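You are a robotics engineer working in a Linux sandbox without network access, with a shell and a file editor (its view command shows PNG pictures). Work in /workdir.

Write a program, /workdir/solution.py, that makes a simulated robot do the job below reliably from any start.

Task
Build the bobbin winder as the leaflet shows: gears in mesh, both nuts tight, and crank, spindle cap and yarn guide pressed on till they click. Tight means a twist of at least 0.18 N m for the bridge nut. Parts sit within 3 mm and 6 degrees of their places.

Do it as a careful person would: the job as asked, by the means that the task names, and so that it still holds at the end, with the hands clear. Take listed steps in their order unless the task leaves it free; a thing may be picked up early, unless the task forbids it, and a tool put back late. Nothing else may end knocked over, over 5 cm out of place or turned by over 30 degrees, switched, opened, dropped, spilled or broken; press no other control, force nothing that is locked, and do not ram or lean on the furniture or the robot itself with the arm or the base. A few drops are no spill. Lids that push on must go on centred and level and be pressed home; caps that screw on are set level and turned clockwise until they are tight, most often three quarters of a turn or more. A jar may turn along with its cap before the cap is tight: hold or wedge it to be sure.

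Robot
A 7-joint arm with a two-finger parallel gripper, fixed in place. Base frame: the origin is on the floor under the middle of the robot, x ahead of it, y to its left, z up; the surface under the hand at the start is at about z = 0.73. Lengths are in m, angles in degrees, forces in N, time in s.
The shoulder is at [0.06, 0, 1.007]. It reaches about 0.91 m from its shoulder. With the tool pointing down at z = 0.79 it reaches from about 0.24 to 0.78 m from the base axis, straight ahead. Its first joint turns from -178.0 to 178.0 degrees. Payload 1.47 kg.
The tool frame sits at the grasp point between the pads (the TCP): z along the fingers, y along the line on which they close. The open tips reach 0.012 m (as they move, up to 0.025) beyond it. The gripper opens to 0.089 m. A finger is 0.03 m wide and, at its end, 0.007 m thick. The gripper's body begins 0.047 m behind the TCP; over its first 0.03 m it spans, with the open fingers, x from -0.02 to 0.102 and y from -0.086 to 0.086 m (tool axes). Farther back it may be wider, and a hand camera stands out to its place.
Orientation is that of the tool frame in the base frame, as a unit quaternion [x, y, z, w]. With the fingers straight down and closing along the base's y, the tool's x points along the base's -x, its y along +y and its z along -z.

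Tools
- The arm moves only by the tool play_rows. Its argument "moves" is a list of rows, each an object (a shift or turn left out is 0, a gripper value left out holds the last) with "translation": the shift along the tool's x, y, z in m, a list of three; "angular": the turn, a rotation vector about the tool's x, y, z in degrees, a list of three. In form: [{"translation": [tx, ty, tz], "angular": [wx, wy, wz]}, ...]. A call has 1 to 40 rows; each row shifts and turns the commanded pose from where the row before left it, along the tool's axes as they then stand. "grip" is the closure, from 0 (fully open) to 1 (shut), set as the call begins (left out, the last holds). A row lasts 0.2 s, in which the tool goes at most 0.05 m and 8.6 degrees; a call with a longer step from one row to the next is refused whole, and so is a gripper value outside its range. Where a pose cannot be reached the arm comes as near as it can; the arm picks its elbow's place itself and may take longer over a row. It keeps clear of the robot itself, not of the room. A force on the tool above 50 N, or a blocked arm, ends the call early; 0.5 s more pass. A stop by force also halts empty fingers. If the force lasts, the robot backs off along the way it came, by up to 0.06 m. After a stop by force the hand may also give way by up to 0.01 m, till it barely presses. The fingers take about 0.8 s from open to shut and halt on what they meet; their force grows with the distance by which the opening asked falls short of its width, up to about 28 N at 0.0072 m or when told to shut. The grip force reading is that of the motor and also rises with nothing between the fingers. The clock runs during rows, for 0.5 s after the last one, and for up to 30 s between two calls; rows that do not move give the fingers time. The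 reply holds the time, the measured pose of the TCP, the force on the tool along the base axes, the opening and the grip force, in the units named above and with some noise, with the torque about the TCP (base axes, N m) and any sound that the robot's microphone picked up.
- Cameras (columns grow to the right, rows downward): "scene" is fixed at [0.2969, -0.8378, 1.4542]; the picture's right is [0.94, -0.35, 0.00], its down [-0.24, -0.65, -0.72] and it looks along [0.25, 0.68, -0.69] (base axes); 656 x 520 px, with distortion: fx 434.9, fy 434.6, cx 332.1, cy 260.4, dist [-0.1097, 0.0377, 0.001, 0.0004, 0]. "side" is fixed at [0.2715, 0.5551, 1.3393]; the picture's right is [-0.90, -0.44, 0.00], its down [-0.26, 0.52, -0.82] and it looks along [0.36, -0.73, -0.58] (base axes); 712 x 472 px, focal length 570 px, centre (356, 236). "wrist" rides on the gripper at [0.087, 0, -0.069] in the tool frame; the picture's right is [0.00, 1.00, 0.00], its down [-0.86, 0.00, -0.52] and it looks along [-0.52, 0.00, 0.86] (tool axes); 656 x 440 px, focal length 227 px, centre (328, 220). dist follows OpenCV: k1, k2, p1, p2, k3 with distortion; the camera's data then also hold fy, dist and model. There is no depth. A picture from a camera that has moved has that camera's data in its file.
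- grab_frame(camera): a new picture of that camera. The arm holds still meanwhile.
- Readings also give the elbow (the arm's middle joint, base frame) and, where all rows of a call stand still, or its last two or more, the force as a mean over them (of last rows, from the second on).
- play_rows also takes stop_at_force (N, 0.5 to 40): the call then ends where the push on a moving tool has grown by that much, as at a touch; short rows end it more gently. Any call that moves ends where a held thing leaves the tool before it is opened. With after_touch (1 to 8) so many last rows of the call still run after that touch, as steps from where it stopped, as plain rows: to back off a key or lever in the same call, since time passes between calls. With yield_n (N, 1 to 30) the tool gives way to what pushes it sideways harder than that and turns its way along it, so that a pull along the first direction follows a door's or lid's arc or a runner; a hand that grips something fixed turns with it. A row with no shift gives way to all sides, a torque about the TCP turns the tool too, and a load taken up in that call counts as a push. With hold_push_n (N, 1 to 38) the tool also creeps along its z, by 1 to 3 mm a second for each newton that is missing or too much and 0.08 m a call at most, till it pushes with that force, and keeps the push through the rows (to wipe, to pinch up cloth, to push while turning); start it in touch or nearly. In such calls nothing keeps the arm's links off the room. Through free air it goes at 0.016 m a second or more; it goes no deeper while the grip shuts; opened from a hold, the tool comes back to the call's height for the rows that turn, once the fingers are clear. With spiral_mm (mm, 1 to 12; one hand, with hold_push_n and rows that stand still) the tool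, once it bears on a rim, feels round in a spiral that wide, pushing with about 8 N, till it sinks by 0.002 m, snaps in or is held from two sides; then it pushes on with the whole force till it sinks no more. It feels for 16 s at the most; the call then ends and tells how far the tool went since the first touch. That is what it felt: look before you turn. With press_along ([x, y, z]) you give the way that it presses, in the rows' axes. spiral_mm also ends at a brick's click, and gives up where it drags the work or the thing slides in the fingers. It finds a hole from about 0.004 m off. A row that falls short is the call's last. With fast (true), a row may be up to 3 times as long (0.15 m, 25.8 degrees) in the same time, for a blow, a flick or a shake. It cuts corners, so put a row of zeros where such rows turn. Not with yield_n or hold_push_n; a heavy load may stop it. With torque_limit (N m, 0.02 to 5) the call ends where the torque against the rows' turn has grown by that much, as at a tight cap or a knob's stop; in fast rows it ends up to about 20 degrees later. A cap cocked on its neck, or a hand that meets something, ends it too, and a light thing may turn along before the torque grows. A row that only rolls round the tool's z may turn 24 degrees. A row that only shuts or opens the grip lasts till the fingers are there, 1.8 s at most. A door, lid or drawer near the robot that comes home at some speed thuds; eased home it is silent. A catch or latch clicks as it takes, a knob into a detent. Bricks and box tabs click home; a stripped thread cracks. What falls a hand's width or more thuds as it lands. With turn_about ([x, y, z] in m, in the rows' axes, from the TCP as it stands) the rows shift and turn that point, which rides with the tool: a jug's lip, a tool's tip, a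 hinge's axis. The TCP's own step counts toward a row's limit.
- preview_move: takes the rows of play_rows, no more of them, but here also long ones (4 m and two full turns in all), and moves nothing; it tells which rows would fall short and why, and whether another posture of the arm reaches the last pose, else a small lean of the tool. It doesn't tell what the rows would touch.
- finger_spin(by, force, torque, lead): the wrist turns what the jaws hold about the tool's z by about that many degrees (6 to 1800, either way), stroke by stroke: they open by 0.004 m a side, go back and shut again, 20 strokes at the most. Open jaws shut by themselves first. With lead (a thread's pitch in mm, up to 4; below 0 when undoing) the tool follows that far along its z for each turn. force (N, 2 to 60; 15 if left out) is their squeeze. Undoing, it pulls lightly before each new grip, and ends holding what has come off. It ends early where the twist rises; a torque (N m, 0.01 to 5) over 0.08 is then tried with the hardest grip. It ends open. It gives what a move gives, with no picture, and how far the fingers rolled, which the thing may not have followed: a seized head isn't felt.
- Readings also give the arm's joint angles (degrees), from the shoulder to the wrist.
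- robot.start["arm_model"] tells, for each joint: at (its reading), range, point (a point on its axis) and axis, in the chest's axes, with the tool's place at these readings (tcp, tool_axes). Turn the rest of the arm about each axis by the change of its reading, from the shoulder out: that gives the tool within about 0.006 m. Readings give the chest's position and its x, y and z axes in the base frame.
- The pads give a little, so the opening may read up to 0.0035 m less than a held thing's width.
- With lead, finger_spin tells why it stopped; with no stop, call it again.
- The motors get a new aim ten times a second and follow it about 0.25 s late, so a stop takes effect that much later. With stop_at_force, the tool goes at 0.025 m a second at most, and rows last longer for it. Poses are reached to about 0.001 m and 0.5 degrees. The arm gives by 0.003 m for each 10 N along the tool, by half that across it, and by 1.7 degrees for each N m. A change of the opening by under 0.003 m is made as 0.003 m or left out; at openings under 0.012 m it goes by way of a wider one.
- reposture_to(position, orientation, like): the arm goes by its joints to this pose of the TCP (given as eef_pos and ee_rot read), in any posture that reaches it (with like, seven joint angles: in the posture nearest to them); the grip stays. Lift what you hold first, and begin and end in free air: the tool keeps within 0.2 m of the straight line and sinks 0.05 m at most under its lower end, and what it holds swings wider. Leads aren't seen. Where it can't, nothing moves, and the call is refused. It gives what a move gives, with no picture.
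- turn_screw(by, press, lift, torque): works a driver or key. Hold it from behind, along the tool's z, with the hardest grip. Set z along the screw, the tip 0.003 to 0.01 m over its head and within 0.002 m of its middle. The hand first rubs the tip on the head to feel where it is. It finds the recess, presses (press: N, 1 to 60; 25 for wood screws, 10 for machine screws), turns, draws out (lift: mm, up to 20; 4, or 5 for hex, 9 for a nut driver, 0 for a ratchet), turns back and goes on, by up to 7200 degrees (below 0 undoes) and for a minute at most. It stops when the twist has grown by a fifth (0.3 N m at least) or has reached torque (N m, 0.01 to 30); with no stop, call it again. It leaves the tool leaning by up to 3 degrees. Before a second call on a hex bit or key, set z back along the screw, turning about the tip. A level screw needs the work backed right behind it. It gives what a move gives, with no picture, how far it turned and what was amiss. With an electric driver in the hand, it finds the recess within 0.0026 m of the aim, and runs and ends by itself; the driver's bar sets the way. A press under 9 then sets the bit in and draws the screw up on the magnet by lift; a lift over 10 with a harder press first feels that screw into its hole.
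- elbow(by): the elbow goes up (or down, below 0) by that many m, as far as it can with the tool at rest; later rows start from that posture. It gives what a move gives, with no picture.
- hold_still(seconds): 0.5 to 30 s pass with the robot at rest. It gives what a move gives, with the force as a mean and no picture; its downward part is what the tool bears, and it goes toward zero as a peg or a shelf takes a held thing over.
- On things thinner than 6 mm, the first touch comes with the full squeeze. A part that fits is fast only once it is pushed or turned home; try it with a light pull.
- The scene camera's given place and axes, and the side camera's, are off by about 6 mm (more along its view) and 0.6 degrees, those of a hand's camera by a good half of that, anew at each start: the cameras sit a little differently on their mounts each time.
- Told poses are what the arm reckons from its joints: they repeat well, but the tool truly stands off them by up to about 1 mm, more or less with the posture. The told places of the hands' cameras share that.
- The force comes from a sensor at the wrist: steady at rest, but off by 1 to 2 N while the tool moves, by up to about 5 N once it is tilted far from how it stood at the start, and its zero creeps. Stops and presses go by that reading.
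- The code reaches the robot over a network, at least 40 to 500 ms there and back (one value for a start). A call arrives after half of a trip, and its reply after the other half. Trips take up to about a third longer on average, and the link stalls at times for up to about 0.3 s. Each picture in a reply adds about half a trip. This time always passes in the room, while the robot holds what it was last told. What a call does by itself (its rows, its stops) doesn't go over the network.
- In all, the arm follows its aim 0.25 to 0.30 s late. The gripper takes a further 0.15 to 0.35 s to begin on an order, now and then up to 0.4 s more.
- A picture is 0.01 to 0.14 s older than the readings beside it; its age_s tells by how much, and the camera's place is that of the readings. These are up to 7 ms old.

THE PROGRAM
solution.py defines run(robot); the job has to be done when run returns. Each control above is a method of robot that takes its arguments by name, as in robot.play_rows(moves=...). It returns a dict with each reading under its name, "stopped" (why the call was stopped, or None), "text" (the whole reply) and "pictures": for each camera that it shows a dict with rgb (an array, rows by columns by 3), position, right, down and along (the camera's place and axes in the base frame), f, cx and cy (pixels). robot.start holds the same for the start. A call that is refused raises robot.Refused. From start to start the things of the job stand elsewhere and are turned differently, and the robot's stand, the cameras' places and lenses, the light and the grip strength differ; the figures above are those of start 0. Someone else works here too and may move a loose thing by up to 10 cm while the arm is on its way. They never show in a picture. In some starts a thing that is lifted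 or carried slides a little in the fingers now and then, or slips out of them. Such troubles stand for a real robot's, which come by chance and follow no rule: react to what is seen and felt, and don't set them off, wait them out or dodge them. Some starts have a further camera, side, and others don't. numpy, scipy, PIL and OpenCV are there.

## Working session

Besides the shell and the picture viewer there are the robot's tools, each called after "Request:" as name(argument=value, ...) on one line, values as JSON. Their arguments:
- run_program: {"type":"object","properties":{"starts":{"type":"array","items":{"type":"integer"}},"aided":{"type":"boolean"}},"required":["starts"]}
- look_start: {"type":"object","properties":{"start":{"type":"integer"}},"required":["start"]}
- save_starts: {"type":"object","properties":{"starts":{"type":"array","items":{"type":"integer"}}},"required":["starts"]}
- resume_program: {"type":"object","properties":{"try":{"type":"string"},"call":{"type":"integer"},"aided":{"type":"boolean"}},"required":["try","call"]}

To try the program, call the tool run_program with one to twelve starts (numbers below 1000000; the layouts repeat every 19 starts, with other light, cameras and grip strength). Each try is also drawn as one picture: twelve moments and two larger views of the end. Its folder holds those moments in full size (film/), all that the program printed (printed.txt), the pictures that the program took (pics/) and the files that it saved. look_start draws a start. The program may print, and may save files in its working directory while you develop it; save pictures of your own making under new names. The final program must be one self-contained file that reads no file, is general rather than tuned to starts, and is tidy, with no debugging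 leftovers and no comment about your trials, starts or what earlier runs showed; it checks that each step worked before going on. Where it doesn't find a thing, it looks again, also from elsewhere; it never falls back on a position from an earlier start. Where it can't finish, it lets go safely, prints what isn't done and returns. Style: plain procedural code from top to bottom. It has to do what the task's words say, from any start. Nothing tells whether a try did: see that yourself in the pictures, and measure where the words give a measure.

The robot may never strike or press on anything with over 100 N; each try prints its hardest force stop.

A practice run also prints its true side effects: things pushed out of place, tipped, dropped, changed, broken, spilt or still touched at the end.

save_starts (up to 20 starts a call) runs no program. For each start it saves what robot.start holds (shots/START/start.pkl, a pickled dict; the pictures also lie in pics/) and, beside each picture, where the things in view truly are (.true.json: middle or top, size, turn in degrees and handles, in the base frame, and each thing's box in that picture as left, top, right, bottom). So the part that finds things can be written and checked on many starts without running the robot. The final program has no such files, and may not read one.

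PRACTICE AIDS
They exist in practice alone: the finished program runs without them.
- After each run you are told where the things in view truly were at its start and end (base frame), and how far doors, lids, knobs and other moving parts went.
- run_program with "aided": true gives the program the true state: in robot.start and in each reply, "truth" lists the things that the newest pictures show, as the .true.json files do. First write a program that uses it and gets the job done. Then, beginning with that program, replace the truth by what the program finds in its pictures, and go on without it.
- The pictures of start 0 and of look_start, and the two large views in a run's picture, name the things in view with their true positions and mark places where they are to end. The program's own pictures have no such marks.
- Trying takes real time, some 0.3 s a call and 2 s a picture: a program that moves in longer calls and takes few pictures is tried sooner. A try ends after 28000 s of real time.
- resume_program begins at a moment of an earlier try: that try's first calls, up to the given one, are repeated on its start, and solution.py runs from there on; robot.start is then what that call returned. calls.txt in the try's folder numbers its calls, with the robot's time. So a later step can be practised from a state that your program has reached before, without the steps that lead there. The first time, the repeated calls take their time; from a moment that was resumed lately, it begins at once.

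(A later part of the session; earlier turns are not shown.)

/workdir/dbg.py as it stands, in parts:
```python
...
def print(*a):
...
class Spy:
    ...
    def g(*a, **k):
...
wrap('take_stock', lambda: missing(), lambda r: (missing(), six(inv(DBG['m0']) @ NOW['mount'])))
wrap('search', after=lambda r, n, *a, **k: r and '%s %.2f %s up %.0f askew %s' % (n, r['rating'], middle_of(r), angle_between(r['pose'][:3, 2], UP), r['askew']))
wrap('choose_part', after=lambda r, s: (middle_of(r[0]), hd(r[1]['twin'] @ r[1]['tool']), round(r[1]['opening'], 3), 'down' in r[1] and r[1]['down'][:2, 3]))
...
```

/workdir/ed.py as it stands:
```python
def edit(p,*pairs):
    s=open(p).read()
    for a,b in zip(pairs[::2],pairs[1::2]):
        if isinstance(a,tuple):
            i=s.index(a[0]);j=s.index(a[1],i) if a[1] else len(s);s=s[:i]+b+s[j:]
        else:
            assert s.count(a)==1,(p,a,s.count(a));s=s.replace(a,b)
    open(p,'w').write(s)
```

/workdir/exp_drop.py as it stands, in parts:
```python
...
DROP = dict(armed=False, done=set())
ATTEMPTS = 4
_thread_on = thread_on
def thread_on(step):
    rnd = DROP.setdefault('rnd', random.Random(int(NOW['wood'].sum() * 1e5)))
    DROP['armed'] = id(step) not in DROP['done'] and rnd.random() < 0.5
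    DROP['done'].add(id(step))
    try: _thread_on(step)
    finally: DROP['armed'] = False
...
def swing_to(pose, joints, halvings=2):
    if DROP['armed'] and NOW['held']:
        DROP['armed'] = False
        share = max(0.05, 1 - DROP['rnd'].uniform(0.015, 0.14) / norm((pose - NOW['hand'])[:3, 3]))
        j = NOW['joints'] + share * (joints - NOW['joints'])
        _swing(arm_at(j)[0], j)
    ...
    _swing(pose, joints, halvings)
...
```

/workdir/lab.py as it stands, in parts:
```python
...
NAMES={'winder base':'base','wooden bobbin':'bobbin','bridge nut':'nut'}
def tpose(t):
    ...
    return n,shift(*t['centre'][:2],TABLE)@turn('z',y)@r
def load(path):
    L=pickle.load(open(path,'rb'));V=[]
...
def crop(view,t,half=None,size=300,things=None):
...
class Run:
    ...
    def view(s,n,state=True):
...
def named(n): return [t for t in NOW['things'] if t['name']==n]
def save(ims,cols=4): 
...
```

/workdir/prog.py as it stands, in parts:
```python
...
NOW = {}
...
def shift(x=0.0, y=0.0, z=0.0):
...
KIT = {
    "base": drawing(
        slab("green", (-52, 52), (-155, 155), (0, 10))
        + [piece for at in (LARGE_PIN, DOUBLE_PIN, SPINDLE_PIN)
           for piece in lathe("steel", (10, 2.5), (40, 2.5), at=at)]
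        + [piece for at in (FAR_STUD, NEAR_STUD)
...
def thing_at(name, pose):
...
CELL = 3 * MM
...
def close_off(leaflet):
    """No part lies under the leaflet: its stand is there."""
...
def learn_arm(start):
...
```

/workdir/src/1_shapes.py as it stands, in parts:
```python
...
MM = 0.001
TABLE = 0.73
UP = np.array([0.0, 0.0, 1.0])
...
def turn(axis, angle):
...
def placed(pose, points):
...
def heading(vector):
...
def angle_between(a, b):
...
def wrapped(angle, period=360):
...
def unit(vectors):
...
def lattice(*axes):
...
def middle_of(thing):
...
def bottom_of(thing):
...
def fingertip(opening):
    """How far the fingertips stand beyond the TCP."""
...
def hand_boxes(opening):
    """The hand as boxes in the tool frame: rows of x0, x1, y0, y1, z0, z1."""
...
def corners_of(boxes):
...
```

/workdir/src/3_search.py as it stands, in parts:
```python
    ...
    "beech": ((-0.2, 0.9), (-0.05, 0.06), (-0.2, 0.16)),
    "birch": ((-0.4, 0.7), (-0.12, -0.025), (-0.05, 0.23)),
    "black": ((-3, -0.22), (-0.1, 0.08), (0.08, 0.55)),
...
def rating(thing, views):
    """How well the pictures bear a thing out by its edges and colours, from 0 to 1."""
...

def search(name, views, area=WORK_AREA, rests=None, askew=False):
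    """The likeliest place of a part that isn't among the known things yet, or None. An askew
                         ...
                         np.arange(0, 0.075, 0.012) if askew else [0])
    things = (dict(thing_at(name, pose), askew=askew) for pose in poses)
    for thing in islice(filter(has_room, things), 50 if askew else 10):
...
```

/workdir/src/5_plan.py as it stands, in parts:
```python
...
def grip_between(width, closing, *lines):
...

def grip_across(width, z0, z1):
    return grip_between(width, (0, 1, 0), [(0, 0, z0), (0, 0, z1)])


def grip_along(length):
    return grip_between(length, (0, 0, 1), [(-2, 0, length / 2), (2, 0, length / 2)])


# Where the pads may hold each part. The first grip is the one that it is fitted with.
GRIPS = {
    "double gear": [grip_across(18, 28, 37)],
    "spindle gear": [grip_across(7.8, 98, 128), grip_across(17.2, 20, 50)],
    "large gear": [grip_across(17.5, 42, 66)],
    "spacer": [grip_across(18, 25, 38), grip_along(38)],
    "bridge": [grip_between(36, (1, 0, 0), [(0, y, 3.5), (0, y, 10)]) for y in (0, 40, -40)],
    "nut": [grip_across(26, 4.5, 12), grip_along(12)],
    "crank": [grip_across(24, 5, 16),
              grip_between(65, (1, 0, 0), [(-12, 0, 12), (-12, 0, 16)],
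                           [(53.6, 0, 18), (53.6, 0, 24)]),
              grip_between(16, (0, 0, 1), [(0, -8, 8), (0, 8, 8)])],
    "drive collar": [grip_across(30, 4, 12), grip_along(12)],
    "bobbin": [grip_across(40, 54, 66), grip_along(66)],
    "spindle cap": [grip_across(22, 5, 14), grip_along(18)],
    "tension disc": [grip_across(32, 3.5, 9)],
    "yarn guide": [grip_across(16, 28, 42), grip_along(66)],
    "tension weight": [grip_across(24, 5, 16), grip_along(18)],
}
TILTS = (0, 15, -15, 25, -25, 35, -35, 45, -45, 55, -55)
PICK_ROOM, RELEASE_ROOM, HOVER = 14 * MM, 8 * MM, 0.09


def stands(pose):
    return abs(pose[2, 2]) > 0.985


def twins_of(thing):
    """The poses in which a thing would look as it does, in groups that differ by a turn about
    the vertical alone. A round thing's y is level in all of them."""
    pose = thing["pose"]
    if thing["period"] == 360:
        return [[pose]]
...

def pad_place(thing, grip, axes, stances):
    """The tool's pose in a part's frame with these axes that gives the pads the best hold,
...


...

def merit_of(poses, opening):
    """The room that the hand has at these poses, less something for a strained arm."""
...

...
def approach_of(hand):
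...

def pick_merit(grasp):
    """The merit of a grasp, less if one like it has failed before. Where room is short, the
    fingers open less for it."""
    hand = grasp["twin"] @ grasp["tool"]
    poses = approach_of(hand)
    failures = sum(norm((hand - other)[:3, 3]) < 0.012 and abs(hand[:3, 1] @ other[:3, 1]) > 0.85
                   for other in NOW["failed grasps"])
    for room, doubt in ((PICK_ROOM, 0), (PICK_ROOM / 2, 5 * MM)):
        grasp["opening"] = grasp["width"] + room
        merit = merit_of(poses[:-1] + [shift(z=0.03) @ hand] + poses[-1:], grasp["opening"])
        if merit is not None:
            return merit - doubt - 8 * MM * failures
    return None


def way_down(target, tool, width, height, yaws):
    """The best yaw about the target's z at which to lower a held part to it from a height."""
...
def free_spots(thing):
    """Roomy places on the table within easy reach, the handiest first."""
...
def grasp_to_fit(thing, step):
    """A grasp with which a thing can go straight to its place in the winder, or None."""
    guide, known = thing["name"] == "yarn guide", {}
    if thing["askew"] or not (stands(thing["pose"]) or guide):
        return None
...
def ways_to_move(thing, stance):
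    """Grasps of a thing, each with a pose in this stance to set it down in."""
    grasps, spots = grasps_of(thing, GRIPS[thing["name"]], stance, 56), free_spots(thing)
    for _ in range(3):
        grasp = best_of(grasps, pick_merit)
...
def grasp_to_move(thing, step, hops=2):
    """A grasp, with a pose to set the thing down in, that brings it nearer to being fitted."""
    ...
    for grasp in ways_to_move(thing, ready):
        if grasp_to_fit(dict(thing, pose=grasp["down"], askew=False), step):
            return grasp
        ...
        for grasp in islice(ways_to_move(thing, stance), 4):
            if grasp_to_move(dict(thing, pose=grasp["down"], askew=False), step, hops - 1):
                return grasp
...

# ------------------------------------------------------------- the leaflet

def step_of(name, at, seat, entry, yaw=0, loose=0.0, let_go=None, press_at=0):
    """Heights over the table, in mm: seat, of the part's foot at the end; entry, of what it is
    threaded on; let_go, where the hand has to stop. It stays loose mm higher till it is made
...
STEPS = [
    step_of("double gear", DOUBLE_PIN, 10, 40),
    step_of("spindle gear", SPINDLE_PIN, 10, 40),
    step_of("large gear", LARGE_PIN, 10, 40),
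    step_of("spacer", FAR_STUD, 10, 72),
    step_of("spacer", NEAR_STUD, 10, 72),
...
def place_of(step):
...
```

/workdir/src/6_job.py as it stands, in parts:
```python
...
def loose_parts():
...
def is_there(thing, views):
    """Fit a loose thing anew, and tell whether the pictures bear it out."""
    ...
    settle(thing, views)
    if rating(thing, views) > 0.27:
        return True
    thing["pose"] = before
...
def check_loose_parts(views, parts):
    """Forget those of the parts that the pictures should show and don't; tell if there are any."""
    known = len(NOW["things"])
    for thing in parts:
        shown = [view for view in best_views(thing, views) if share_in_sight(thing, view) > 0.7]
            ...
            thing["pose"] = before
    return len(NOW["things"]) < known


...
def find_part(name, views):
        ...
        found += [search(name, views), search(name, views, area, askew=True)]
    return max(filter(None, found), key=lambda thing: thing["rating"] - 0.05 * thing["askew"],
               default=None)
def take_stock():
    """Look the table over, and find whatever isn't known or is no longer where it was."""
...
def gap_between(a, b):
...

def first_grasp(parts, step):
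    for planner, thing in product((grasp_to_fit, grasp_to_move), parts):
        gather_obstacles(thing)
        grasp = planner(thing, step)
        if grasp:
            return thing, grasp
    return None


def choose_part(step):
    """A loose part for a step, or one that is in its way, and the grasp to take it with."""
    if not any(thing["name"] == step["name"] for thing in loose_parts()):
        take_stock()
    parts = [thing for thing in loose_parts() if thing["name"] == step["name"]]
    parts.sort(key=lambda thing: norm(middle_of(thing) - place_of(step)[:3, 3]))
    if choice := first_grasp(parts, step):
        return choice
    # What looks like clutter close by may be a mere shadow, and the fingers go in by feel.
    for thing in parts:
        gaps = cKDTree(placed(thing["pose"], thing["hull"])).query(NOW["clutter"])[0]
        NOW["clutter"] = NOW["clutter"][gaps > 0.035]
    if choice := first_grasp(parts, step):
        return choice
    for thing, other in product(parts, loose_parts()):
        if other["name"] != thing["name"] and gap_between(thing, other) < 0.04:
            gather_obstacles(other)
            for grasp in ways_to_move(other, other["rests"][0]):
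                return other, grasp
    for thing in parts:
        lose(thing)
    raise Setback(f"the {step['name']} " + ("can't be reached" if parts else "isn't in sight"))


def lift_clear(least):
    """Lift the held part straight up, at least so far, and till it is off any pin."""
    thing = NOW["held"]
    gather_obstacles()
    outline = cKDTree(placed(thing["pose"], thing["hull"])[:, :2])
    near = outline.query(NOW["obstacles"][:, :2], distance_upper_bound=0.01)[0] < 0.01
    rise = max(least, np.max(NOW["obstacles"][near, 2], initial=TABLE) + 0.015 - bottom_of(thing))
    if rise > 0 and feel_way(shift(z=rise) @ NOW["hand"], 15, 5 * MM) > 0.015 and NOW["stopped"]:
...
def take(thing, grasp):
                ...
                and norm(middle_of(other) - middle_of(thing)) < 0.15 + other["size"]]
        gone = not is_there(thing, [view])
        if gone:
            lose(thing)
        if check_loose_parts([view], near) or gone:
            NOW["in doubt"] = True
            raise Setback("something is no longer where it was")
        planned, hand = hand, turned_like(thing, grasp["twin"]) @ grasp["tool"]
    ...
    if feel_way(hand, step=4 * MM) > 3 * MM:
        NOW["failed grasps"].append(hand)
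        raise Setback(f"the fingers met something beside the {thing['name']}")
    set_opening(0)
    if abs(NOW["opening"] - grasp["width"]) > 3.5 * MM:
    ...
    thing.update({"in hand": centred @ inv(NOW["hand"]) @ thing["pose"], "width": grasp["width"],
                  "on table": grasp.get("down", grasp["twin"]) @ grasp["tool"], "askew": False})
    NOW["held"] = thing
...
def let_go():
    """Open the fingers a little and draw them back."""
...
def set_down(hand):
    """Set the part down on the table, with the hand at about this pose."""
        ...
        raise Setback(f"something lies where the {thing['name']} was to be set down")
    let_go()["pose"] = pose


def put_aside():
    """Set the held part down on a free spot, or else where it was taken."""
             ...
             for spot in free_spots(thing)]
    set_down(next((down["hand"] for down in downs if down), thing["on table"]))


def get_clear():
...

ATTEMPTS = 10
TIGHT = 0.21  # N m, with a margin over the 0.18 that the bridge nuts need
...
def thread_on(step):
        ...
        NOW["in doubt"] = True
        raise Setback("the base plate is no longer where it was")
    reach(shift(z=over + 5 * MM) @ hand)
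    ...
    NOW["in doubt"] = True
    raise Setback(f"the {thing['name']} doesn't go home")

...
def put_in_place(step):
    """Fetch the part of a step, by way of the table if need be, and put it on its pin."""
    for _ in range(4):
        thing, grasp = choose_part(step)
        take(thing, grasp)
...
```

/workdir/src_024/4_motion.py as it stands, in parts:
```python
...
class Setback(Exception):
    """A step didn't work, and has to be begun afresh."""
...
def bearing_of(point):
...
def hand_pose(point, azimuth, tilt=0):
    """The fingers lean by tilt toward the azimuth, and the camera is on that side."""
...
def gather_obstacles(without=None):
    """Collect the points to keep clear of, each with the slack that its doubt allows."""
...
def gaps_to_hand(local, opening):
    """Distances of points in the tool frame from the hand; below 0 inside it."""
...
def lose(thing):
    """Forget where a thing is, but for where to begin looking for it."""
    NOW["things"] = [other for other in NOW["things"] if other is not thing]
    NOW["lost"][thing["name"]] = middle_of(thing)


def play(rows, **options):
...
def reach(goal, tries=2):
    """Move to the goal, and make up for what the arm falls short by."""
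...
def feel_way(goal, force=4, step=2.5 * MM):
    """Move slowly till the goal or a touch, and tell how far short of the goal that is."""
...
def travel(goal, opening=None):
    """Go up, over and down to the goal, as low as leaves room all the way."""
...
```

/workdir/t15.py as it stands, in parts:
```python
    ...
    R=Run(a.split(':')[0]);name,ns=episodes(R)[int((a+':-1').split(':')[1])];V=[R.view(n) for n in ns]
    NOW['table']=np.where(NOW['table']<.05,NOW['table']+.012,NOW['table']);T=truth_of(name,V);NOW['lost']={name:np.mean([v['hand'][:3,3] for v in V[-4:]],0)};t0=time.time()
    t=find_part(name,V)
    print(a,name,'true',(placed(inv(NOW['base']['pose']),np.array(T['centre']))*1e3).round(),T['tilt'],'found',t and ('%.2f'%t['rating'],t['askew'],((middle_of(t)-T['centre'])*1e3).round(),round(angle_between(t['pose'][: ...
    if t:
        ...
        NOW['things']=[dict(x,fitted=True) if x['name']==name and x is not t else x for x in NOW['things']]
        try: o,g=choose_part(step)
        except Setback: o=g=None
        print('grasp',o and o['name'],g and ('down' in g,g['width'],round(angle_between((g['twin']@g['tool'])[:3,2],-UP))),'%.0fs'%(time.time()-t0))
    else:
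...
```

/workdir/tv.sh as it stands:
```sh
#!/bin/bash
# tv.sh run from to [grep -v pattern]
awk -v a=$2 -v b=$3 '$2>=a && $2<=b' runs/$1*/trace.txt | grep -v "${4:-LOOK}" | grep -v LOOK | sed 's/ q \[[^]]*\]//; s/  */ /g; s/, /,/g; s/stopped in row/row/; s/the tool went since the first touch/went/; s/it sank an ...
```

```bash
cd /workdir && echo ---63; ./tv.sh 027_start63 205 258 "IS_THERE -> [^s]" | grep -v "\. \(play [1-6] \|repo\)" | cut -c1-200; echo ---60; ./tv.sh 027_start60 1170 1350 "\. play\|\. repo" | grep -v "IS_THERE -> [^b]" | cut -c1-200; echo ---69; ./tv.sh 027_start69 765 1020 "\. play\|\. repo\|IS_THERE" | cut -c1-220
```

```text
---63
 122 205.2 FOLLOW_BASE -> True 0.73 (0s)
 122 205.2 IS_THERE -> spacer True 0.79 err [1. 0.1 0. ] tilt 0 (0s)
 122 205.2 IS_THERE -> spacer True 0.82 err [ 0.5 -0.4 0. ] tilt 0 (0s)
 122 205.2 IS_THERE -> spindle cap True 0.77 err [-0.6 0. 0. ] tilt 0 (0s)
 134 222.9 SEARCH -> spindle gear 0.62 [0.5483 0.4123 0.7401] up 96 askew False (4s)
 134 222.9 FOUND spindle gear ('0.62',False,array([-15.,302.,10.]),96) TRUE [(array([-15.,303.,10.]),96)]
 134 222.9 TAKE_STOCK -> ([],[0.7,-0.3,3.6,0.4,-0.1,-0.0]) (43s)
 134 222.9 CHOOSE_PART -> (array([0.5483,0.4123,0.7401]),'az 41 tilt 0',0.031,array([0.3967,0.37 ])) (46s)
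 138 233.8 IS_THERE -> spindle gear True 0.63 err [-0.2 -0.9 0.1] tilt 96 (0s)
 138 233.8 IS_THERE -> spacer True 0.82 err [0.7 0.1 0. ] tilt 0 (0s)
 138 233.8 IS_THERE -> spacer True 0.84 err [ 0.4 -0.5 0. ] tilt 0 (0s)
 141 237.3 IS_THERE -> spindle gear True 0.62 err [-0.4 -1.3 0.1] tilt 96 (0s)
 141 237.3 IS_THERE -> spacer True 0.77 err [0.7 0.4 0. ] tilt 0 (0s)
 141 237.3 IS_THERE -> spacer True 0.81 err [ 0.7 -0.3 0. ] tilt 0 (0s)
 144 242.3 . play 11 stop_a=4 p [0.5197,0.3874,0.7793] F [-0.1,-0.1,0.4] Tz 0.0 o 0.0312 g 0.0 row 8: touch
 144 242.3 FEEL_WAY -> short 14.0 (1s)
 144 242.3 PRINT Beginning again: the fingers met something beside the spindle gear.
 144 242.3 GET_CLEAR 
 146 245.6 CHOOSE_PART -> (array([0.5476,0.4117,0.7401]),'az 41 tilt 0',0.031,array([0.3967,0.37 ])) (3s)
 150 250.2 IS_THERE -> spindle gear True 0.64 err [-0.2 -0.9 0.1] tilt 96 (0s)
 150 250.2 IS_THERE -> spacer True 0.82 err [0.5 0.1 0. ] tilt 0 (0s)
 150 250.2 IS_THERE -> spacer True 0.84 err [ 0.4 -0.5 0. ] tilt 0 (0s)
 153 253.7 IS_THERE -> spindle gear True 0.62 err [-0.7 -1.2 0.1] tilt 96 (0s)
 153 253.7 IS_THERE -> spacer True 0.77 err [0.3 0.3 0. ] tilt 0 (0s)
 153 253.7 IS_THERE -> spacer True 0.81 err [ 0.1 -0.3 0. ] tilt 0 (0s)
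 154 256.1 . play 11 stop_a=4 p [0.5198,0.3868,0.7792] F [0.0,-0.2,0.4] Tz 0.01 o 0.0312 g 0.1 row 8: touch
 154 256.1 FEEL_WAY -> short 13.9 (1s)
 154 256.1 PRINT Beginning again: the fingers met something beside the spindle gear.
 154 256.1 GET_CLEAR 
---60
 704 1170.5 FEEL_WAY -> short -0.1 (2s)
 704 1170.5 THREAD_ON 
 706 1174.4 DROP bobbin [ 31. -91. 210.]
 709 1179.0 PRINT Beginning again: the bobbin slipped out of the fingers.
 709 1179.0 GET_CLEAR 
 712 1183.5 TAKE_STOCK ['bobbin']
 740 1216.8 FOLLOW_BASE -> True 0.69 (0s)
 752 1232.7 SEARCH -> bobbin 0.70 [ 0.6754 -0.087 0.75 ] up 90 askew False (1s)
 752 1232.7 FOUND bobbin ('0.70',False,array([113.,-97.,20.]),90) TRUE [(array([114.,-97.,20.]),90)]
 752 1232.7 TAKE_STOCK -> ([],[3.7,-1.3,-3.9,0.3,-0.3,0.1]) (33s)
 752 1232.7 CHOOSE_PART -> (array([ 0.6754,-0.087 ,0.75 ]),'az -93 tilt 0',0.08,array([ 0.3548,-0.33 ])) (33s)
 756 1242.9 IS_THERE -> bobbin True 0.60 err [-0.9 1.1 -0. ] tilt 90 (0s)
 759 1246.2 IS_THERE -> bobbin True 0.57 err [-0.3 1.8 -0. ] tilt 90 (0s)
 762 1251.9 FEEL_WAY -> short 0.4 (1s)
 764 1256.8 FEEL_WAY -> short 0.4 (3s)
 764 1256.8 SET_DOWN 
 767 1264.2 FEEL_WAY -> short 6.8 (4s)
 767 1264.2 LET_GO 
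 769 1267.5 CHOOSE_PART -> (array([ 0.3784,-0.3068,0.75 ]),'az 45 tilt -44',0.054,array([ 0.368,-0.33 ])) (0s)
 774 1272.7 IS_THERE -> bobbin True 0.71 err [-6. -5.1 -0. ] tilt 90 (0s)
 774 1272.7 PRINT Beginning again: the bobbin stands a little elsewhere.
 774 1272.7 GET_CLEAR 
 776 1276.2 CHOOSE_PART -> (array([ 0.374 ,-0.3131,0.75 ]),'az 44 tilt -44',0.054,array([ 0.368,-0.33 ])) (0s)
 779 1278.5 IS_THERE -> bobbin True 0.69 err [-5.5 -4. -0. ] tilt 90 (0s)
 782 1281.8 IS_THERE -> bobbin False 0.18 err [-5.5 -4. -0. ] tilt 90 (0s)
 782 1281.8 PRINT Beginning again: something is no longer where it was.
 782 1281.8 GET_CLEAR 
 785 1286.4 TAKE_STOCK ['bobbin']
 814 1316.2 FOLLOW_BASE -> True 0.70 (0s)
 820 1325.2 REFUSED reposture_to it found no way there; nothing moved {'position': [0.3034992407122742,-0.2415707045308023,0.9406],'like': [-44.765907273568175,-45.130228
 821 1326.7 REFUSED reposture_to it found no way there; nothing moved {'position': [0.3034992407122742,-0.2415707045308023,0.9406],'like': [-44.765907273568175,-45.130228
 822 1327.8 REFUSED reposture_to it found no way there; nothing moved {'position': [0.3034992407122742,-0.2415707045308023,0.9406],'like': [-44.765907273568175,-45.130228
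 822 1327.8 PRINT One view is left out: the arm refused a move (it found no way there; nothing moved).
 825 1331.8 SEARCH -> bobbin 0.69 [ 0.3789 -0.3078 0.75 ] up 90 askew False (1s)
 825 1331.8 FOUND bobbin ('0.69',False,array([-183.,-318.,20.]),90) TRUE [(array([-182.,-318.,20.]),90)]
 825 1331.8 TAKE_STOCK -> ([],[3.7,-1.3,-3.9,0.3,-0.3,0.1]) (31s)
 825 1331.8 CHOOSE_PART -> (array([ 0.3789,-0.3078,0.75 ]),'az -135 tilt -45',0.054,array([ 0.4471,-0.43 ])) (0s)
 829 1340.3 IS_THERE -> bobbin True 0.56 err [ 3.4 4.3 -0. ] tilt 90 (0s)
 829 1340.3 PRINT Beginning again: the bobbin stands a little elsewhere.
 829 1340.3 GET_CLEAR 
 831 1343.8 DO_STEP -> False (124s)
 831 1343.8 GET_CLEAR 
 833 1347.1 PRINT Not done: bobbin,spindle cap,tension disc,yarn guide,tension weight.
---69
 413 769.4 DROP nut [ -1. 87. 173.]
 416 773.4 PRINT Beginning again: the nut slipped out of the fingers.
 416 773.4 GET_CLEAR 
 420 779.9 CHOOSE_PART -> (array([ 0.5321,-0.2195,0.736 ]),'az -14 tilt 0',0.04,False) (2s)
 429 796.8 FEEL_WAY -> short -0.0 (1s)
 431 800.7 FEEL_WAY -> short 0.3 (2s)
 431 800.7 THREAD_ON 
 437 811.2 FEEL_WAY -> short 15.2 (2s)
 440 825.2 FEEL_WAY -> short 13.6 (3s)
 443 845.3 FEEL_WAY -> short 13.5 (3s)
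 446 865.4 FEEL_WAY -> short 13.8 (4s)
 449 885.5 FEEL_WAY -> short 14.5 (3s)
 452 899.0 FEEL_WAY -> short 13.8 (2s)
 455 917.6 FEEL_WAY -> short 6.8 (4s)
 455 917.6 LET_GO 
 458 921.2 MOVE_WINDER [-2.9 1.6 0. ]
 458 921.2 FOLLOW_BASE -> True 0.60 err [ 2.4 0. -0.3] tilt 0 (0s)
 458 921.2 RATING nut 0.26 1
 458 921.2 IS_SEATED -> nut False err [ 14.9 -12. 5.8] tilt 0 (0s)
 472 942.5 MOVE_WINDER [-0.7 -0.4 0. ]
 472 942.5 FOLLOW_BASE -> True 0.65 err [ 1.7 -0.4 -0.3] tilt 0 (0s)
 472 942.5 RATING nut 0.25 3
 472 942.5 IS_SEATED -> nut False err [ 12.6 -12.4 5.8] tilt 0 (0s)
 472 942.5 PRINT Beginning again: the nut isn't at its place.
 472 942.5 GET_CLEAR 
 474 946.7 TAKE_STOCK ['nut','nut']
 501 981.8 FOLLOW_BASE -> True 0.65 (0s)
 513 1000.2 SEARCH -> None (1s)
 513 1000.2 SEARCH -> nut 0.62 [0.8437 0.6055 0.743 ] up 90 askew False (1s)
 513 1000.2 SEARCH -> nut 0.82 [0.6147 0.0181 0.7918] up 5 askew True (7s)
 513 1000.2 FOUND nut ('0.82',True,array([ 5.,108.,62.]),5) TRUE [(array([ 4.,110.,64.]),180),(array([-12.,148.,64.]),0)]
 513 1000.2 SEARCH -> nut 0.43 [0.8463 0.6125 0.736 ] up 0 askew False (1s)
 513 1000.2 TAKE_STOCK -> ([],[-0.3,-4.2,7.0,-0.0,-0.1,-0.4]) (43s)
 513 1000.2 CHOOSE_PART -> (array([0.6147,0.0181,0.7918]),'az -81 tilt 5',0.04,array([0.4669,0.17 ])) (52s)
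```

```bash
cd /workdir && export OMP_NUM_THREADS=1 OPENBLAS_NUM_THREADS=1 && cat > t.py <<'E'
from t15 import *
ims=[]
def last(run,name,n=None,half=None,k=(-3,-1)):
    R=Run(run);ns=sorted(R.byn)
    V=[R.view(x) for x in ([ns[i] for i in k] if n is None else n)]
    T=[t for t in V[-1]['truth'] if NAMES.get(t['name'],t['name'])==name]
    T=min(T,key=lambda t:norm(np.array(t['centre'])-V[-1]['hand'][:3,3]));x=thing_at(name,shift(*T['centre'])@shift(*-KIT[name]['middle']))
    for v in V: ims.append(crop(v,x,half=half,size=300,things=named(name) or [NOW['base']]))
last('027_start56','crank',half=70);last('027_start58','bridge',half=150);last('027_start64','bridge',half=150)
last('027_start59','nut',half=70);last('027_start63','spindle gear',n=[138,141],half=110);last('027_start60','bobbin',n=[779,782],half=100)
save(ims,4)
E
python t.py
```

```text
(no output)
```

View /workdir/v/a.png

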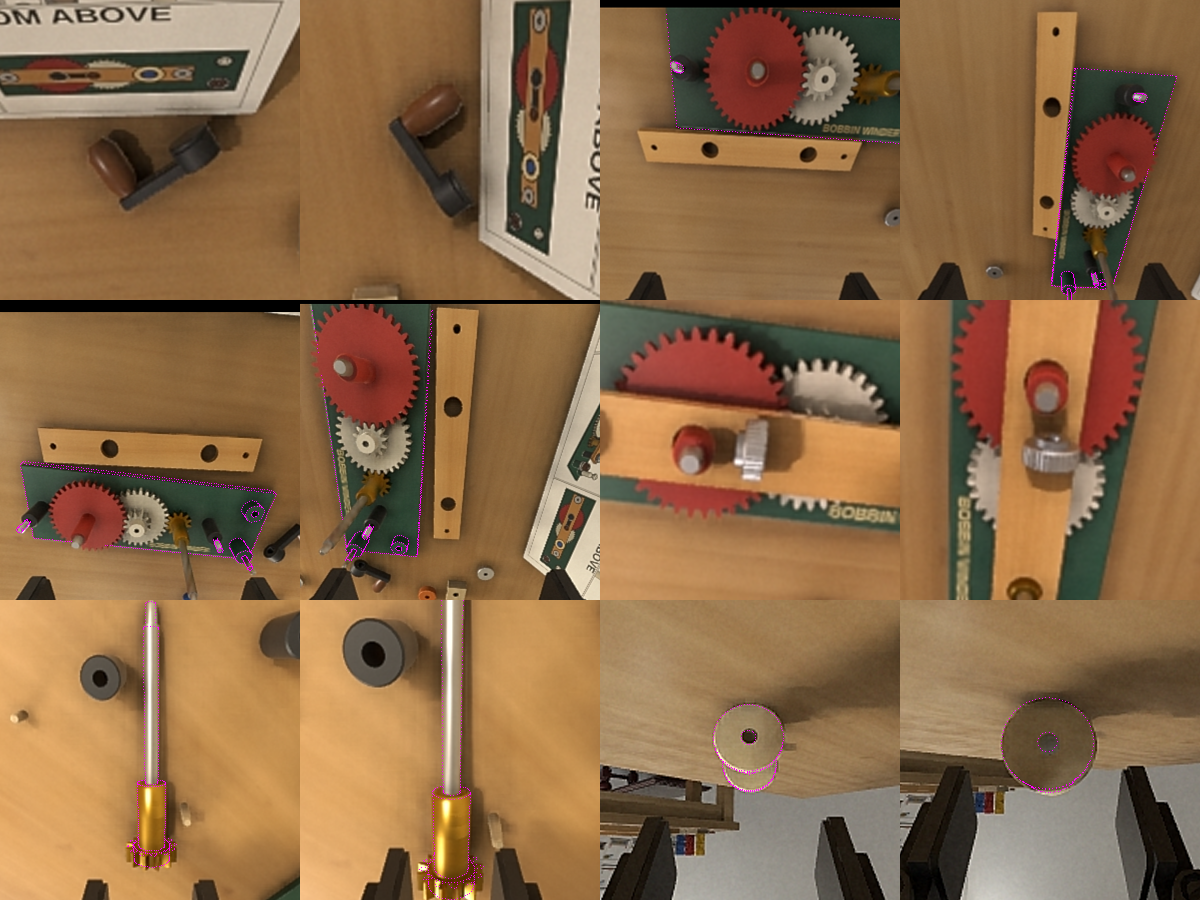

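```bash
cd /workdir && export OMP_NUM_THREADS=1 OPENBLAS_NUM_THREADS=1 && rm -rf src_027 && cp -r src src_027 && cat > t.py <<'E'
from ed import edit
edit('src/3_search.py','"birch": ((-0.4, 0.7)','"birch": ((-0.8, 0.7)')
edit('src/4_motion.py','''    NOW["lost"][thing["name"]] = middle_of(thing)
''','''    NOW["lost"][thing["name"]] = middle_of(thing)
    NOW["in doubt"] = True
''')
edit('src/5_plan.py',
('def grip_across','TILTS = '),
'''def grip_across(width, z0, z1):
    return grip_between(width, (0, 1, 0), [(0, 0, z0), (0, 0, z1)])


def grip_along(length, x=0):
    return grip_between(length, (0, 0, 1), [(x - 2, 0, length / 2), (x + 2, 0, length / 2)])


def bridge_grips(*places):
    return [grip_between(36, (1, 0, 0), [(0, y, 3.5), (0, y, 10)]) for y in places]


# Where the pads may hold each part. The first grip is the one that it is fitted with.
GRIPS = {
    "double gear": [grip_across(18, 28, 37)],
    "spindle gear": [grip_across(7.8, 98, 128), grip_across(17.2, 20, 50)],
    "large gear": [grip_across(17.5, 42, 66)],
    "spacer": [grip_across(18, 25, 38)],
    "bridge": bridge_grips(0, 40, -40),
    "nut": [grip_across(26, 4.5, 12)],
    "crank": [grip_across(24, 5, 16),
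              grip_between(65, (1, 0, 0), [(-12, 0, 12), (-12, 0, 16)],
                           [(53.6, 0, 18), (53.6, 0, 24)]),
              grip_between(16, (0, 0, 1), [(0, -8, 8), (0, 8, 8)])],
    "drive collar": [grip_across(30, 4, 12)],
    "bobbin": [grip_across(40, 54, 66)],
    "spindle cap": [grip_across(22, 5, 14)],
    "tension disc": [grip_across(32, 3.5, 9)],
    "yarn guide": [grip_across(16, 28, 42), grip_along(66)],
    "tension weight": [grip_across(24, 5, 16)],
}
# More grips, to get a part out of an awkward place.
SPARE_GRIPS = {
    "double gear": [grip_along(37)],
    "spindle gear": [grip_across(7.8, 58, 84)],
    "large gear": [grip_across(17, 1, 10)],
    "spacer": [grip_across(18, 12, 26), grip_along(38)],
    "bridge": bridge_grips(75, -75, 105, -105),
    "nut": [grip_along(12)],
    "crank": [grip_between(18.6, closing, [(44.3, 0, 19), (44.3, 0, 33)])
              for closing in ((1, 0, 0), (0, 1, 0))] + [grip_along(40, 44.3)],
    "drive collar": [grip_along(12)],
    "bobbin": [grip_across(15, 26, 40), grip_along(66)],
    "spindle cap": [grip_along(18)],
    "tension disc": [grip_along(9)],
    "yarn guide": [grip_across(16, 14, 28)],
    "tension weight": [grip_along(18)],
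}
''',
('def pad_place','def merit_of'),
'''def pad_places(thing, grip, axes, stances):
    """The tool's pose in a part's frame with these axes that gives the pads the best hold, with
    the hand off the part's other places and off the table in all the stances, and its cost.
    For an awkward part, poses to either side of that follow."""
    tip, touches = fingertip(grip["width"]), [touch @ axes[:3, :3] for touch in grip["touches"]]
    offsets = lattice(np.arange(-20, 21), [0], np.arange(-36, 25, 0.5))
    places = np.vstack(touches).mean(0) + offsets * MM
    holds = []
    for touch in touches:
        x, _, z = np.moveaxis(touch - places[:, None], 2, 0)
        side = 0.015 - np.abs(x)
        margin = np.minimum(side, np.minimum(tip - z, z - tip + 0.038))
        holds.append(((margin / (2 * MM)).clip(0, 1) * (1 + 10 * side - (tip - z))).mean(1))
    corners = np.vstack([corners_of(hand_boxes(grip["width"] + room)).reshape(-1, 3)
                         for room in (0, PICK_ROOM)])
    for stance in stances:
        rise = (stance @ axes)[2]
        holds.append(9 * (places @ rise[:3] + rise[3] + (corners @ rise[:3]).min() > 1.4 * MM))
    hull = thing["hull"][::3] @ axes[:3, :3]
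    for aside in (0, -6, 6, -11, 11) if thing["awkward"] else (0,):
        hold = np.min(holds, 0) * (offsets[:, 0] == aside if aside else 1)
        for k in np.argsort(-hold)[:20:4] if aside else np.argsort(-hold)[:400:20]:
            if hold[k] > 0.4 and all(gaps_to_hand(hull - places[k], grip["width"] + room).min() > MM
                                     for room in (4 * MM, PICK_ROOM)):
                yield axes @ shift(*places[k]), 6 * (1 - min(hold[k], 1)) + abs(aside) / 3
                break


def grasps_of(thing, grips, goal, steepest):
    """Ways to take a thing such that the hand leans by no more than steepest once it is in the
    goal stance, the handiest first."""
    grasps = []
    floors = bottom_of(thing) + np.array([1, 8, 15]) * MM if thing["awkward"] else [TABLE]
    for twins, floor in product(twins_of(thing), floors):
        stance = shift(z=-floor) @ twins[0]
        for grip, side, tilt in product(grips, (1, -1), TILTS):
            down = -np.sign(stance[2, 2]) * UP if stands(stance) else -stance[2, :3]
            y, axes = side * grip["closing"], np.eye(4)
            if abs(y @ down) > 0.6 or abs(y @ goal[2, :3]) > 0.2:
                continue
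            if thing["awkward"]:
                down = unit(down - y * (y @ down))
            y = unit(y - down * (y @ down))
            axes[:3, :3] = np.array([np.cross(y, down), y, down]).T
            axes = axes @ turn("y", tilt)
            lean = angle_between((goal @ axes)[:3, 2], -UP)
            if lean > steepest:
                continue
            for (tool, cost), twin in product(pad_places(thing, grip, axes, [stance, goal]), twins):
                hand = twin @ tool
                roll = abs(wrapped(heading(hand[:, 0]) - bearing_of(hand[:3, 3])))
                # With the camera on the low side of the hand, it sees the part at a flat angle.
                flat = max(0, -np.degrees(np.arcsin(hand[2, 0])) - 25)
                cost += max(abs(tilt), lean) / 15 + (roll / 90) ** 2 + flat / 4
                grasps.append(dict(twin=twin, tool=tool, width=grip["width"], cost=cost * MM))
    return sorted(grasps, key=lambda grasp: grasp["cost"])


''',
('def pick_merit','def way_down'),
'''def pick_merit(grasp):
    """The merit of a grasp, less if one like it has failed and none if two have. Where room is
    short, the fingers open less for it."""
    hand = grasp["twin"] @ grasp["tool"]
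    poses = approach_of(hand)
    failures = sum(norm(placed(hand - other, 0.02 * UP)) < 0.015
                   and abs(hand[:3, 1] @ other[:3, 1]) > 0.85 for other in NOW["failed grasps"])
    for room, doubt in ((PICK_ROOM, 0), (PICK_ROOM / 2, 5 * MM)) if failures < 2 else ():
        grasp["opening"] = grasp["width"] + room
        merit = merit_of(poses[:-1] + [shift(z=0.03) @ hand] + poses[-1:], grasp["opening"])
        if merit is not None:
            return merit - doubt - 8 * MM * failures
    return None


''',
'''    grasps, spots = grasps_of(thing, GRIPS[thing["name"]], stance, 56), free_spots(thing)
''','''    grips = GRIPS[thing["name"]] + SPARE_GRIPS[thing["name"]] * thing["awkward"]
    grasps, spots = grasps_of(thing, grips, stance, 56), free_spots(thing)
''',
'if thing["askew"] or not (stands','if thing["awkward"] or not (stands',
'if grasp_to_fit(dict(thing, pose=grasp["down"], askew=False)','if grasp_to_fit(dict(thing, pose=grasp["down"], awkward=False)',
'if grasp_to_move(dict(thing, pose=grasp["down"], askew=False)','if grasp_to_move(dict(thing, pose=grasp["down"], awkward=False)',
'''

# ------------------------------------------------------------- the leaflet
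''','''

def way_to_push(thing):
    """Where the shut fingers begin and end a push that gives a thing more room, or None."""
    hull, length = placed(thing["pose"], thing["hull"]), 0.03 + thing["size"] / 2
    centre = shift(*middle_of(thing)[:2], bottom_of(thing) + 3 * MM + fingertip(0))
    pushes = []
    for angle, azimuth in product(range(0, 360, 15), (0, 90, 180, 270)):
        lane = centre @ turn("z", heading(thing["pose"][:, 1]) + angle)
        x, y, _ = placed(inv(lane), hull).T
        rear = x[np.abs(y) < 0.02].min()
        poses = [lane @ hand_pose([along, 0, 0], azimuth)
                 for along in np.linspace(rear - 0.026, rear - 0.01 + length, 8)]
        gaps = [NOW["tree"].query(hull[::5] + share * length * lane[:3, 0])[0]
                for share in (0.3, 0.6, 1)]
        crowding = np.mean(1 / np.clip(gaps, MM, 0.04))
        pushes.append((crowding, approach_of(poses[0])[::-1] + poses))
    for _, poses in sorted(pushes, key=lambda push: push[0]):
        if merit_of(poses, 0) is not None:
            return poses[-8], poses[-1]
    return None


# ------------------------------------------------------------- the leaflet
''')
edit('src/1_shapes.py','askew=False','awkward=False')
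edit('src/3_search.py','dict(thing_at(name, pose), askew=askew)','dict(thing_at(name, pose), awkward=askew)')
edit('src/6_job.py',
'0.05 * thing["askew"]','0.05 * thing["awkward"]',
'''    if rating(thing, views) > 0.27:
        return True''','''    if rating(thing, views) > 0.38:
        return True''',
('def first_grasp','def lift_clear'),
'''def first_grasp(parts, step):
    for planner, thing in product((grasp_to_fit, grasp_to_move), parts):
        gather_obstacles(thing)
        grasp = planner(thing, step)
        if grasp:
            return thing, grasp
    return None


def push_clear(thing):
    """Push a part out of a place where it can't be gripped."""
    gather_obstacles(thing)
    way = way_to_push(thing)
    if way is None:
        raise Setback(f"the {thing['name']} can't be reached")
    travel(shift(z=HOVER) @ way[0], 0)
    reach(shift(z=0.04) @ way[0])
    if feel_way(way[0], step=4 * MM) < 3 * MM:
        feel_way(way[1])
        reach(shift(*0.005 * unit((way[0] - way[1])[:3, 3])) @ NOW["hand"])
    raise Setback(f"the {thing['name']} had to be pushed clear")


def choose_part(step):
    """A loose part for a step, or one that is in its way, and the grasp to take it with."""
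    if NOW["in doubt"] or not any(thing["name"] == step["name"] for thing in loose_parts()):
        take_stock()
    parts = [thing for thing in loose_parts() if thing["name"] == step["name"]]
    if not parts:
        raise Setback(f"the {step['name']} isn't in sight")
    parts = [thing for thing in parts if thing["awkward"]] or parts
    parts.sort(key=lambda thing: norm(middle_of(thing) - place_of(step)[:3, 3]))
    if choice := first_grasp(parts, step):
        return choice
    # What looks like clutter close by may be a mere shadow, and the fingers go in by feel.
    for thing in parts:
        gaps = cKDTree(placed(thing["pose"], thing["hull"])).query(NOW["clutter"])[0]
        NOW["clutter"], thing["awkward"] = NOW["clutter"][gaps > 0.035], True
    if choice := first_grasp(parts, step):
        return choice
    for thing, other in product(parts, loose_parts()):
        if other["name"] != thing["name"] and gap_between(thing, other) < 0.03:
            gather_obstacles(other)
            for grasp in ways_to_move(other, other["rests"][0]):
                return other, grasp
    try:
        push_clear(parts[0])
    finally:
        lose(parts[0])


''',
'''        if check_loose_parts([view], near) or gone:
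            NOW["in doubt"] = True
            raise''','''        check_loose_parts([view], near)
        if NOW["in doubt"]:
            raise''',
'''        gone = not is_there(thing, [view])
        if gone:
            lose(thing)
''','''        if not is_there(thing, [view]):
            lose(thing)
''',
'''    """Forget those of the parts that the pictures should show and don't; tell if there are any."""
    known = len(NOW["things"])
''','''    """Forget those of the parts that the pictures should show and don't."""
''',
'''    return len(NOW["things"]) < known
''','',
'''        NOW["failed grasps"].append(hand)
        raise Setback(f"the fingers met''','''        NOW["failed grasps"].append(hand)
        lose(thing)
        raise Setback(f"the fingers met''',
'''@ grasp["tool"], "askew": False})''','''@ grasp["tool"]})''',
'''    let_go()["pose"] = pose
''','''    let_go()["pose"] = pose
    if thing["awkward"]:
        lose(thing)
''',
'''    set_down(next((down["hand"] for down in downs if down), thing["on table"]))
''','''    set_down(next((down["hand"] for down in downs if down), thing["on table"]))
    lose(thing)
''',
'''    NOW["in doubt"] = True
    raise Setback(f"the {thing['name']} doesn't go home")''','''    raise Setback(f"the {thing['name']} doesn't go home")''',
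'''        NOW["in doubt"] = True
        raise Setback("the base plate is no longer''','''        raise Setback("the base plate is no longer''',
'''    for _ in range(4):
        thing, grasp = choose_part(step)''','''    for _ in range(5):
        thing, grasp = choose_part(step)''',
'ATTEMPTS = 10','ATTEMPTS = 12')
edit('dbg.py',"r['askew']","r['awkward']")
edit('exp_drop.py',"r['askew']","r['awkward']",'ATTEMPTS = 4','ATTEMPTS = 8')
edit('t15.py',"t['askew']","t['awkward']","NOW['table']=np.where(NOW['table']<.05,NOW['table']+.012,NOW['table']);","NOW['table']=np.where(NOW['table']<.05,NOW['table']+.012*(a<'027'),NOW['table']);",
"""        try: o,g=choose_part(step)
        except Setback: o=g=None
""","""        NOW['in doubt']=False;import lab
        def pc(t):
            gather_obstacles(t);w=way_to_push(t);print('PUSH',w and (placed(inv(NOW['base']['pose']),np.array([x[:3,3] for x in w]))*1e3).round().tolist(),end=' ');raise Setback
        lab.push_clear=pc
        try: o,g=choose_part(step)
        except Setback: o=g=None
""",
"g and ('down' in g,g['width'],","g and ('down' in g,round(g['width'],4),round(g['opening'],4),(g['tool'][:3,3]*1e3).round().tolist(),")
E
python t.py && awk 'length>100{print FILENAME": "FNR}' src/*.py; grep -n askew src/[1456]*.py; (timeout 560 python t15.py 027_start56 027_start58 027_start64 026_start52:0 026_start56 > v/a.txt 2>&1 & timeout 560 python t15.py 027_start59 026_start59 026_start52 026_start60 026_start69 > v/b.txt 2>&1; wait); cat v/a.txt v/b.txt
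```

```text
src/6_job.py:112:        found += [search(name, views), search(name, views, area, askew=True)]
027_start56 crank true [ 176. -120.   11.] 90 found ('0.60', False, array([ 0., -1.,  0.]), 90) 2s grasp crank (True, 0.0186, 0.0326, [44.0, 23.0, 25.0], 16) 4s
027_start58 bridge true [-71.  72.  10.] 165 found ('0.79', False, array([-0.,  0., -5.]), 0) 2s grasp bridge (True, 0.036, 0.05, [0.0, 112.0, 30.0], 15) 4s
027_start64 bridge true [83.  6.  5.] 0 found ('0.90', False, array([0., 0., 0.]), 0) 3s grasp bridge (True, 0.036, 0.043, [0.0, -105.0, 27.0], 0) 12s
026_start52:0 spacer true [193. -94.   9.] 90 found ('0.66', False, array([ 1., -0., -0.]), 90) 4s grasp spacer (True, 0.018, 0.025, [-22.0, 0.0, 45.0], 45) 2s
026_start56 double gear true [-69.  85.  26.] 11 found ('0.72', True, array([ 1., -0., -0.]), 11) 28s grasp double gear (True, 0.018, 0.032, [3.0, 0.0, 51.0], 15) 2s
027_start59 nut true [ 4. 47. 71.] 90 found ('0.74', True, array([1., 0., 0.]), 90) 9s PUSH [[-34.0, 48.0, 86.0], [19.0, 47.0, 86.0]] grasp None None 2s
026_start59 crank true [-91. 131.  20.] 0 found ('0.68', False, array([0., 0., 0.]), 0) 2s grasp crank (True, 0.0186, 0.0326, [44.0, 0.0, 41.0], 0) 3s
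026_start52 bridge true [75. 34.  5.] 0 found ('0.87', False, array([-0., -1.,  0.]), 0) 2s PUSH [[75.0, -115.0, 27.0], [75.0, -8.0, 27.0]] grasp None None 16s
026_start60 spindle gear true [ 56. 134.  15.] 94 found ('0.63', True, array([ 1., -0., -2.]), 95) 26s grasp spindle gear (True, 0.0078, 0.0218, [-21.0, 0.0, 117.0], 0) 2s
026_start69 large gear true [-50.  85.  47.] 34 found ('0.62', True, array([ 1., -1.,  1.]), 33) 20s grasp large gear (True, 0.0175, 0.0315, [-4.0, 0.0, 65.0], 15) 1s
```

```bash
cd /workdir && export OMP_NUM_THREADS=1 OPENBLAS_NUM_THREADS=1 && cat > t.py <<'E'
from ed import edit
edit('src/5_plan.py',
'''            for (tool, cost), twin in product(pad_places(thing, grip, axes, [stance, goal]), twins):
''','''            off = thing["skin"].mean(0) - np.vstack(grip["touches"]).mean(0)
            lever = abs(off @ np.cross(y, stance[2, :3])) / MM
            for (tool, cost), twin in product(pad_places(thing, grip, axes, [stance, goal]), twins):
''',
'(roll / 90) ** 2 + flat / 4','(roll / 90) ** 2 + flat / 4 + lever / 12')
edit('exp_drop.py',"rnd.random() < 0.5","rnd.random() < (0.08 if [s is step for s in STEPS].index(True) < 5 else 0.45)","uniform(0.015, 0.14)","uniform(0.015, 0.2)")
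E
python t.py; ls t1[01].py t[5-9].py; head -20 t10.py | cut -c1-200; cat > t17.py <<'E'
# nominal planning regression on the 19 layouts (true poses): python t17.py srcdir k n
import sys,glob,pickle,time,json
exec(''.join(open(f).read() for f in sorted(glob.glob(sys.argv[1]+'/*.py'))))
src=open('lab.py').read();exec(src[src.index('NAMES='):src.index('def load')])
def hd(h): return '%d/%d' % (heading(h[:, 0]), round(angle_between(h[:3, 2], -UP) * np.sign(h[2, 0] + 1e-9)))
for s in range(19)[int(sys.argv[2])::int(sys.argv[3])]:
    learn_arm(pickle.load(open(f'shots/{s}/start.pkl','rb')));T={}
    for f in glob.glob(f'shots/{s}/pics/*.true.json'):
        J=json.load(open(f));J=J if isinstance(J,list) else J['things']
        for t in J:
            if NAMES.get(t['name'],t['name']) in KIT: T[tuple(t['centre'])]=t
    NOW.update({'things':[thing_at(*tpose(t)) for t in T.values()],'held':None,'clutter':np.zeros((0,3)),'failed grasps':[],'in doubt':False})
    B=[t for t in NOW['things'] if t['name']=='base']
    if not B: print(s,'no base');continue
    NOW['base']=B[0];B[0]['fitted']=True;b=middle_of(B[0])
    L=thing_at('leaflet',shift(b[0]+.28,b[1],TABLE)@KIT['leaflet']['rests'][0]);L['fitted']=True
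    NOW['table']=ndimage.distance_transform_edt(np.pad(np.ones((283,560)),1))[1:-1,1:-1]*CELL
    if min(gap_between(L,t) for t in NOW['things'])>.03: NOW['things'].append(L);close_off(L)
    out=[]
    def take_stock(): raise Setback('stock')
    for step in STEPS:
        try:
            for hop in range(4):
                t,g=choose_part(step)
                if 'down' not in g: break
                out.append('%s:%d@%s>%s'%(t['name'][:5],g['width']*1e3,hd(g['twin']@g['tool']),hd(g['down']@g['tool'])));t['pose']=g['down']
            if step['name'] in('yarn guide','bridge'): out.append('%s@%s'%(t['name'][:4],hd(g['twin']@g['tool'])))
            t.update(pose=place_of(step),fitted=True)
        except Setback as e: out.append('!%s %s'%(step['name'],e))
    print(s,*out,flush=True)
E
(timeout 570 python t17.py src 0 1 > v/a.txt 2>&1 & timeout 570 python t17.py src_027 0 1 > v/b.txt 2>&1; wait); cat v/a.txt | cut -c1-250; diff v/a.txt v/b.txt | grep '^>' | cut -c1-250
```

```text
t10.py
t11.py
t5.py
t6.py
t7.py
t8.py
t9.py
from lab import *
R=Run('024_start25');A=NOW['arm']
print(A['range'],A['at']);
p,pts,ax=arm_at(np.zeros(7));print(p,pts,ax)
for tilt in (0,15,25,35,45,55,60,65,70,75,80,90):
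    for z in (0.745,0.765):
        r=0.5;last=None
        while True:
            j=posture_for(hand_pose([0.06+r,0,z],0,tilt))
            if j is None and r>0.7: break
            if j is not None: last=(round(r,3),j.round())
            r+=0.005
        print(tilt,z,last,end='  ')
    print()
0 spind:7@4/35>-29/35 brid@-95/0 crank:65@-68/0>15/0 crank:65@-165/55>-55/-35 yarn@-76/45
1 brid@-89/0 nut:26@-21/35>-59/35 crank:65@-110/55>-85/-35 bobbi:40@-37/35>-105/35 yarn@-57/-35
2 no base
3 space:18@34/15>30/15 brid@94/0 crank:65@-20/0>-120/0 crank:65@-120/55>-55/-35 tensi:32@-19/15>-45/15 yarn :16@-15/45>29/45 yarn@-150/45
4 brid@83/0 nut:26@-48/45>-45/45 crank:65@-68/0>-120/0 crank:65@-120/-35>-40/55 bobbi:40@-50/35>-105/35 tensi:32@-32/35>-45/35 yarn :16@-40/15>-15/15 yarn@-15/45
5 doubl:18@145/-55>89/-55 space:18@44/35>44/35 brid@-93/0 crank:65@-55/15>0/15 crank:65@0/55>-40/-35 yarn@-5/-45
6 no base
7 spind:7@32/45>59/45 brid@93/0 crank:65@60/55>-40/-35 yarn :16@17/0>45/0 yarn@-135/45 tensi:24@-27/25>0/25
8 space:18@29/15>29/15 brid@82/0 crank:65@-55/25>-30/25 crank:65@-30/-35>-25/55 spind:22@-34/15>-45/15 tensi:32@-21/25>-90/25 yarn :16@-11/0>-105/0 yarn@75/45
9 spind:7@21/45>59/45 brid@-98/0 crank:65@-79/55>-100/-35 yarn :16@-18/0>-30/0 yarn@-30/-35
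10 brid@86/0 crank:65@-100/25>-14/25 crank:65@-14/-35>-55/55 bobbi:40@-30/25>-74/25 yarn@66/45
11 large:17@26/35>44/35 space:18@40/25>75/25 brid@84/0 crank:65@-16/0>45/0 crank:65@45/-35>49/55 spind:22@-28/35>-29/35 yarn :66@25/0>-30/0 yarn@59/55
12 no base
13 spind:7@18/15>30/15 brid@90/0 crank:65@-106/0>-45/0 crank:65@-45/55>-85/-35 tensi:32@-22/35>-29/35 yarn@77/55
14 brid@72/0 crank:16@24/15>29/15 crank:65@-60/-35>-10/55 yarn :16@-24/0>-105/0 yarn@75/55
15 doubl:18@-174/-55>-45/-55 brid@88/0 nut:26@-23/35>-45/35 crank:65@31/-35>-25/55 bobbi:40@-24/15>-45/15 yarn :16@-60/-15>44/-15 yarn@44/55
16 no base
17 no base
18 large:17@30/15>30/15 brid@76/0 crank:16@10/0>-45/0 crank:65@44/55>-85/-35 drive:30@25/45>-29/45 yarn@-25/-35
> 0 spind:7@4/35>-29/35 brid@-95/0 crank:65@-68/0>15/0 crank:65@15/-35>-55/55 yarn@-76/45
> 3 space:18@34/15>30/15 brid@94/0 crank:65@-20/0>-120/0 crank:65@60/-35>-40/55 tensi:32@-19/15>-45/15 yarn :16@-15/45>29/45 yarn@29/-45
> 5 doubl:18@145/-55>89/-55 space:18@44/35>44/35 brid@-93/0 crank:65@-55/15>0/15 crank:65@180/-35>-25/55 yarn@-5/-45
> 7 spind:7@32/45>59/45 brid@93/0 crank:65@-120/-35>-40/55 yarn :16@17/0>45/0 yarn@45/-45 tensi:24@-27/25>0/25
> 8 space:18@29/15>29/15 brid@82/0 crank:65@-55/25>-30/25 crank:65@-30/-35>-25/55 spind:22@-34/15>-45/15 tensi:32@-21/25>-90/25 yarn :16@-11/0>-105/0 yarn@-105/-45
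> 10 brid@86/0 crank:16@-10/15>-90/15 crank:65@0/55>-100/-35 bobbi:40@-30/25>-74/25 yarn@-114/-45
> 13 spind:7@18/15>30/15 brid@90/0 crank:16@-16/0>30/0 crank:65@-59/55>-85/-35 tensi:32@-22/35>-29/35 yarn@77/55
> 18 large:17@30/15>30/15 brid@76/0 crank:16@10/0>-45/0 crank:65@-135/-35>-40/55 drive:30@25/45>-29/45 yarn@-25/-35
```

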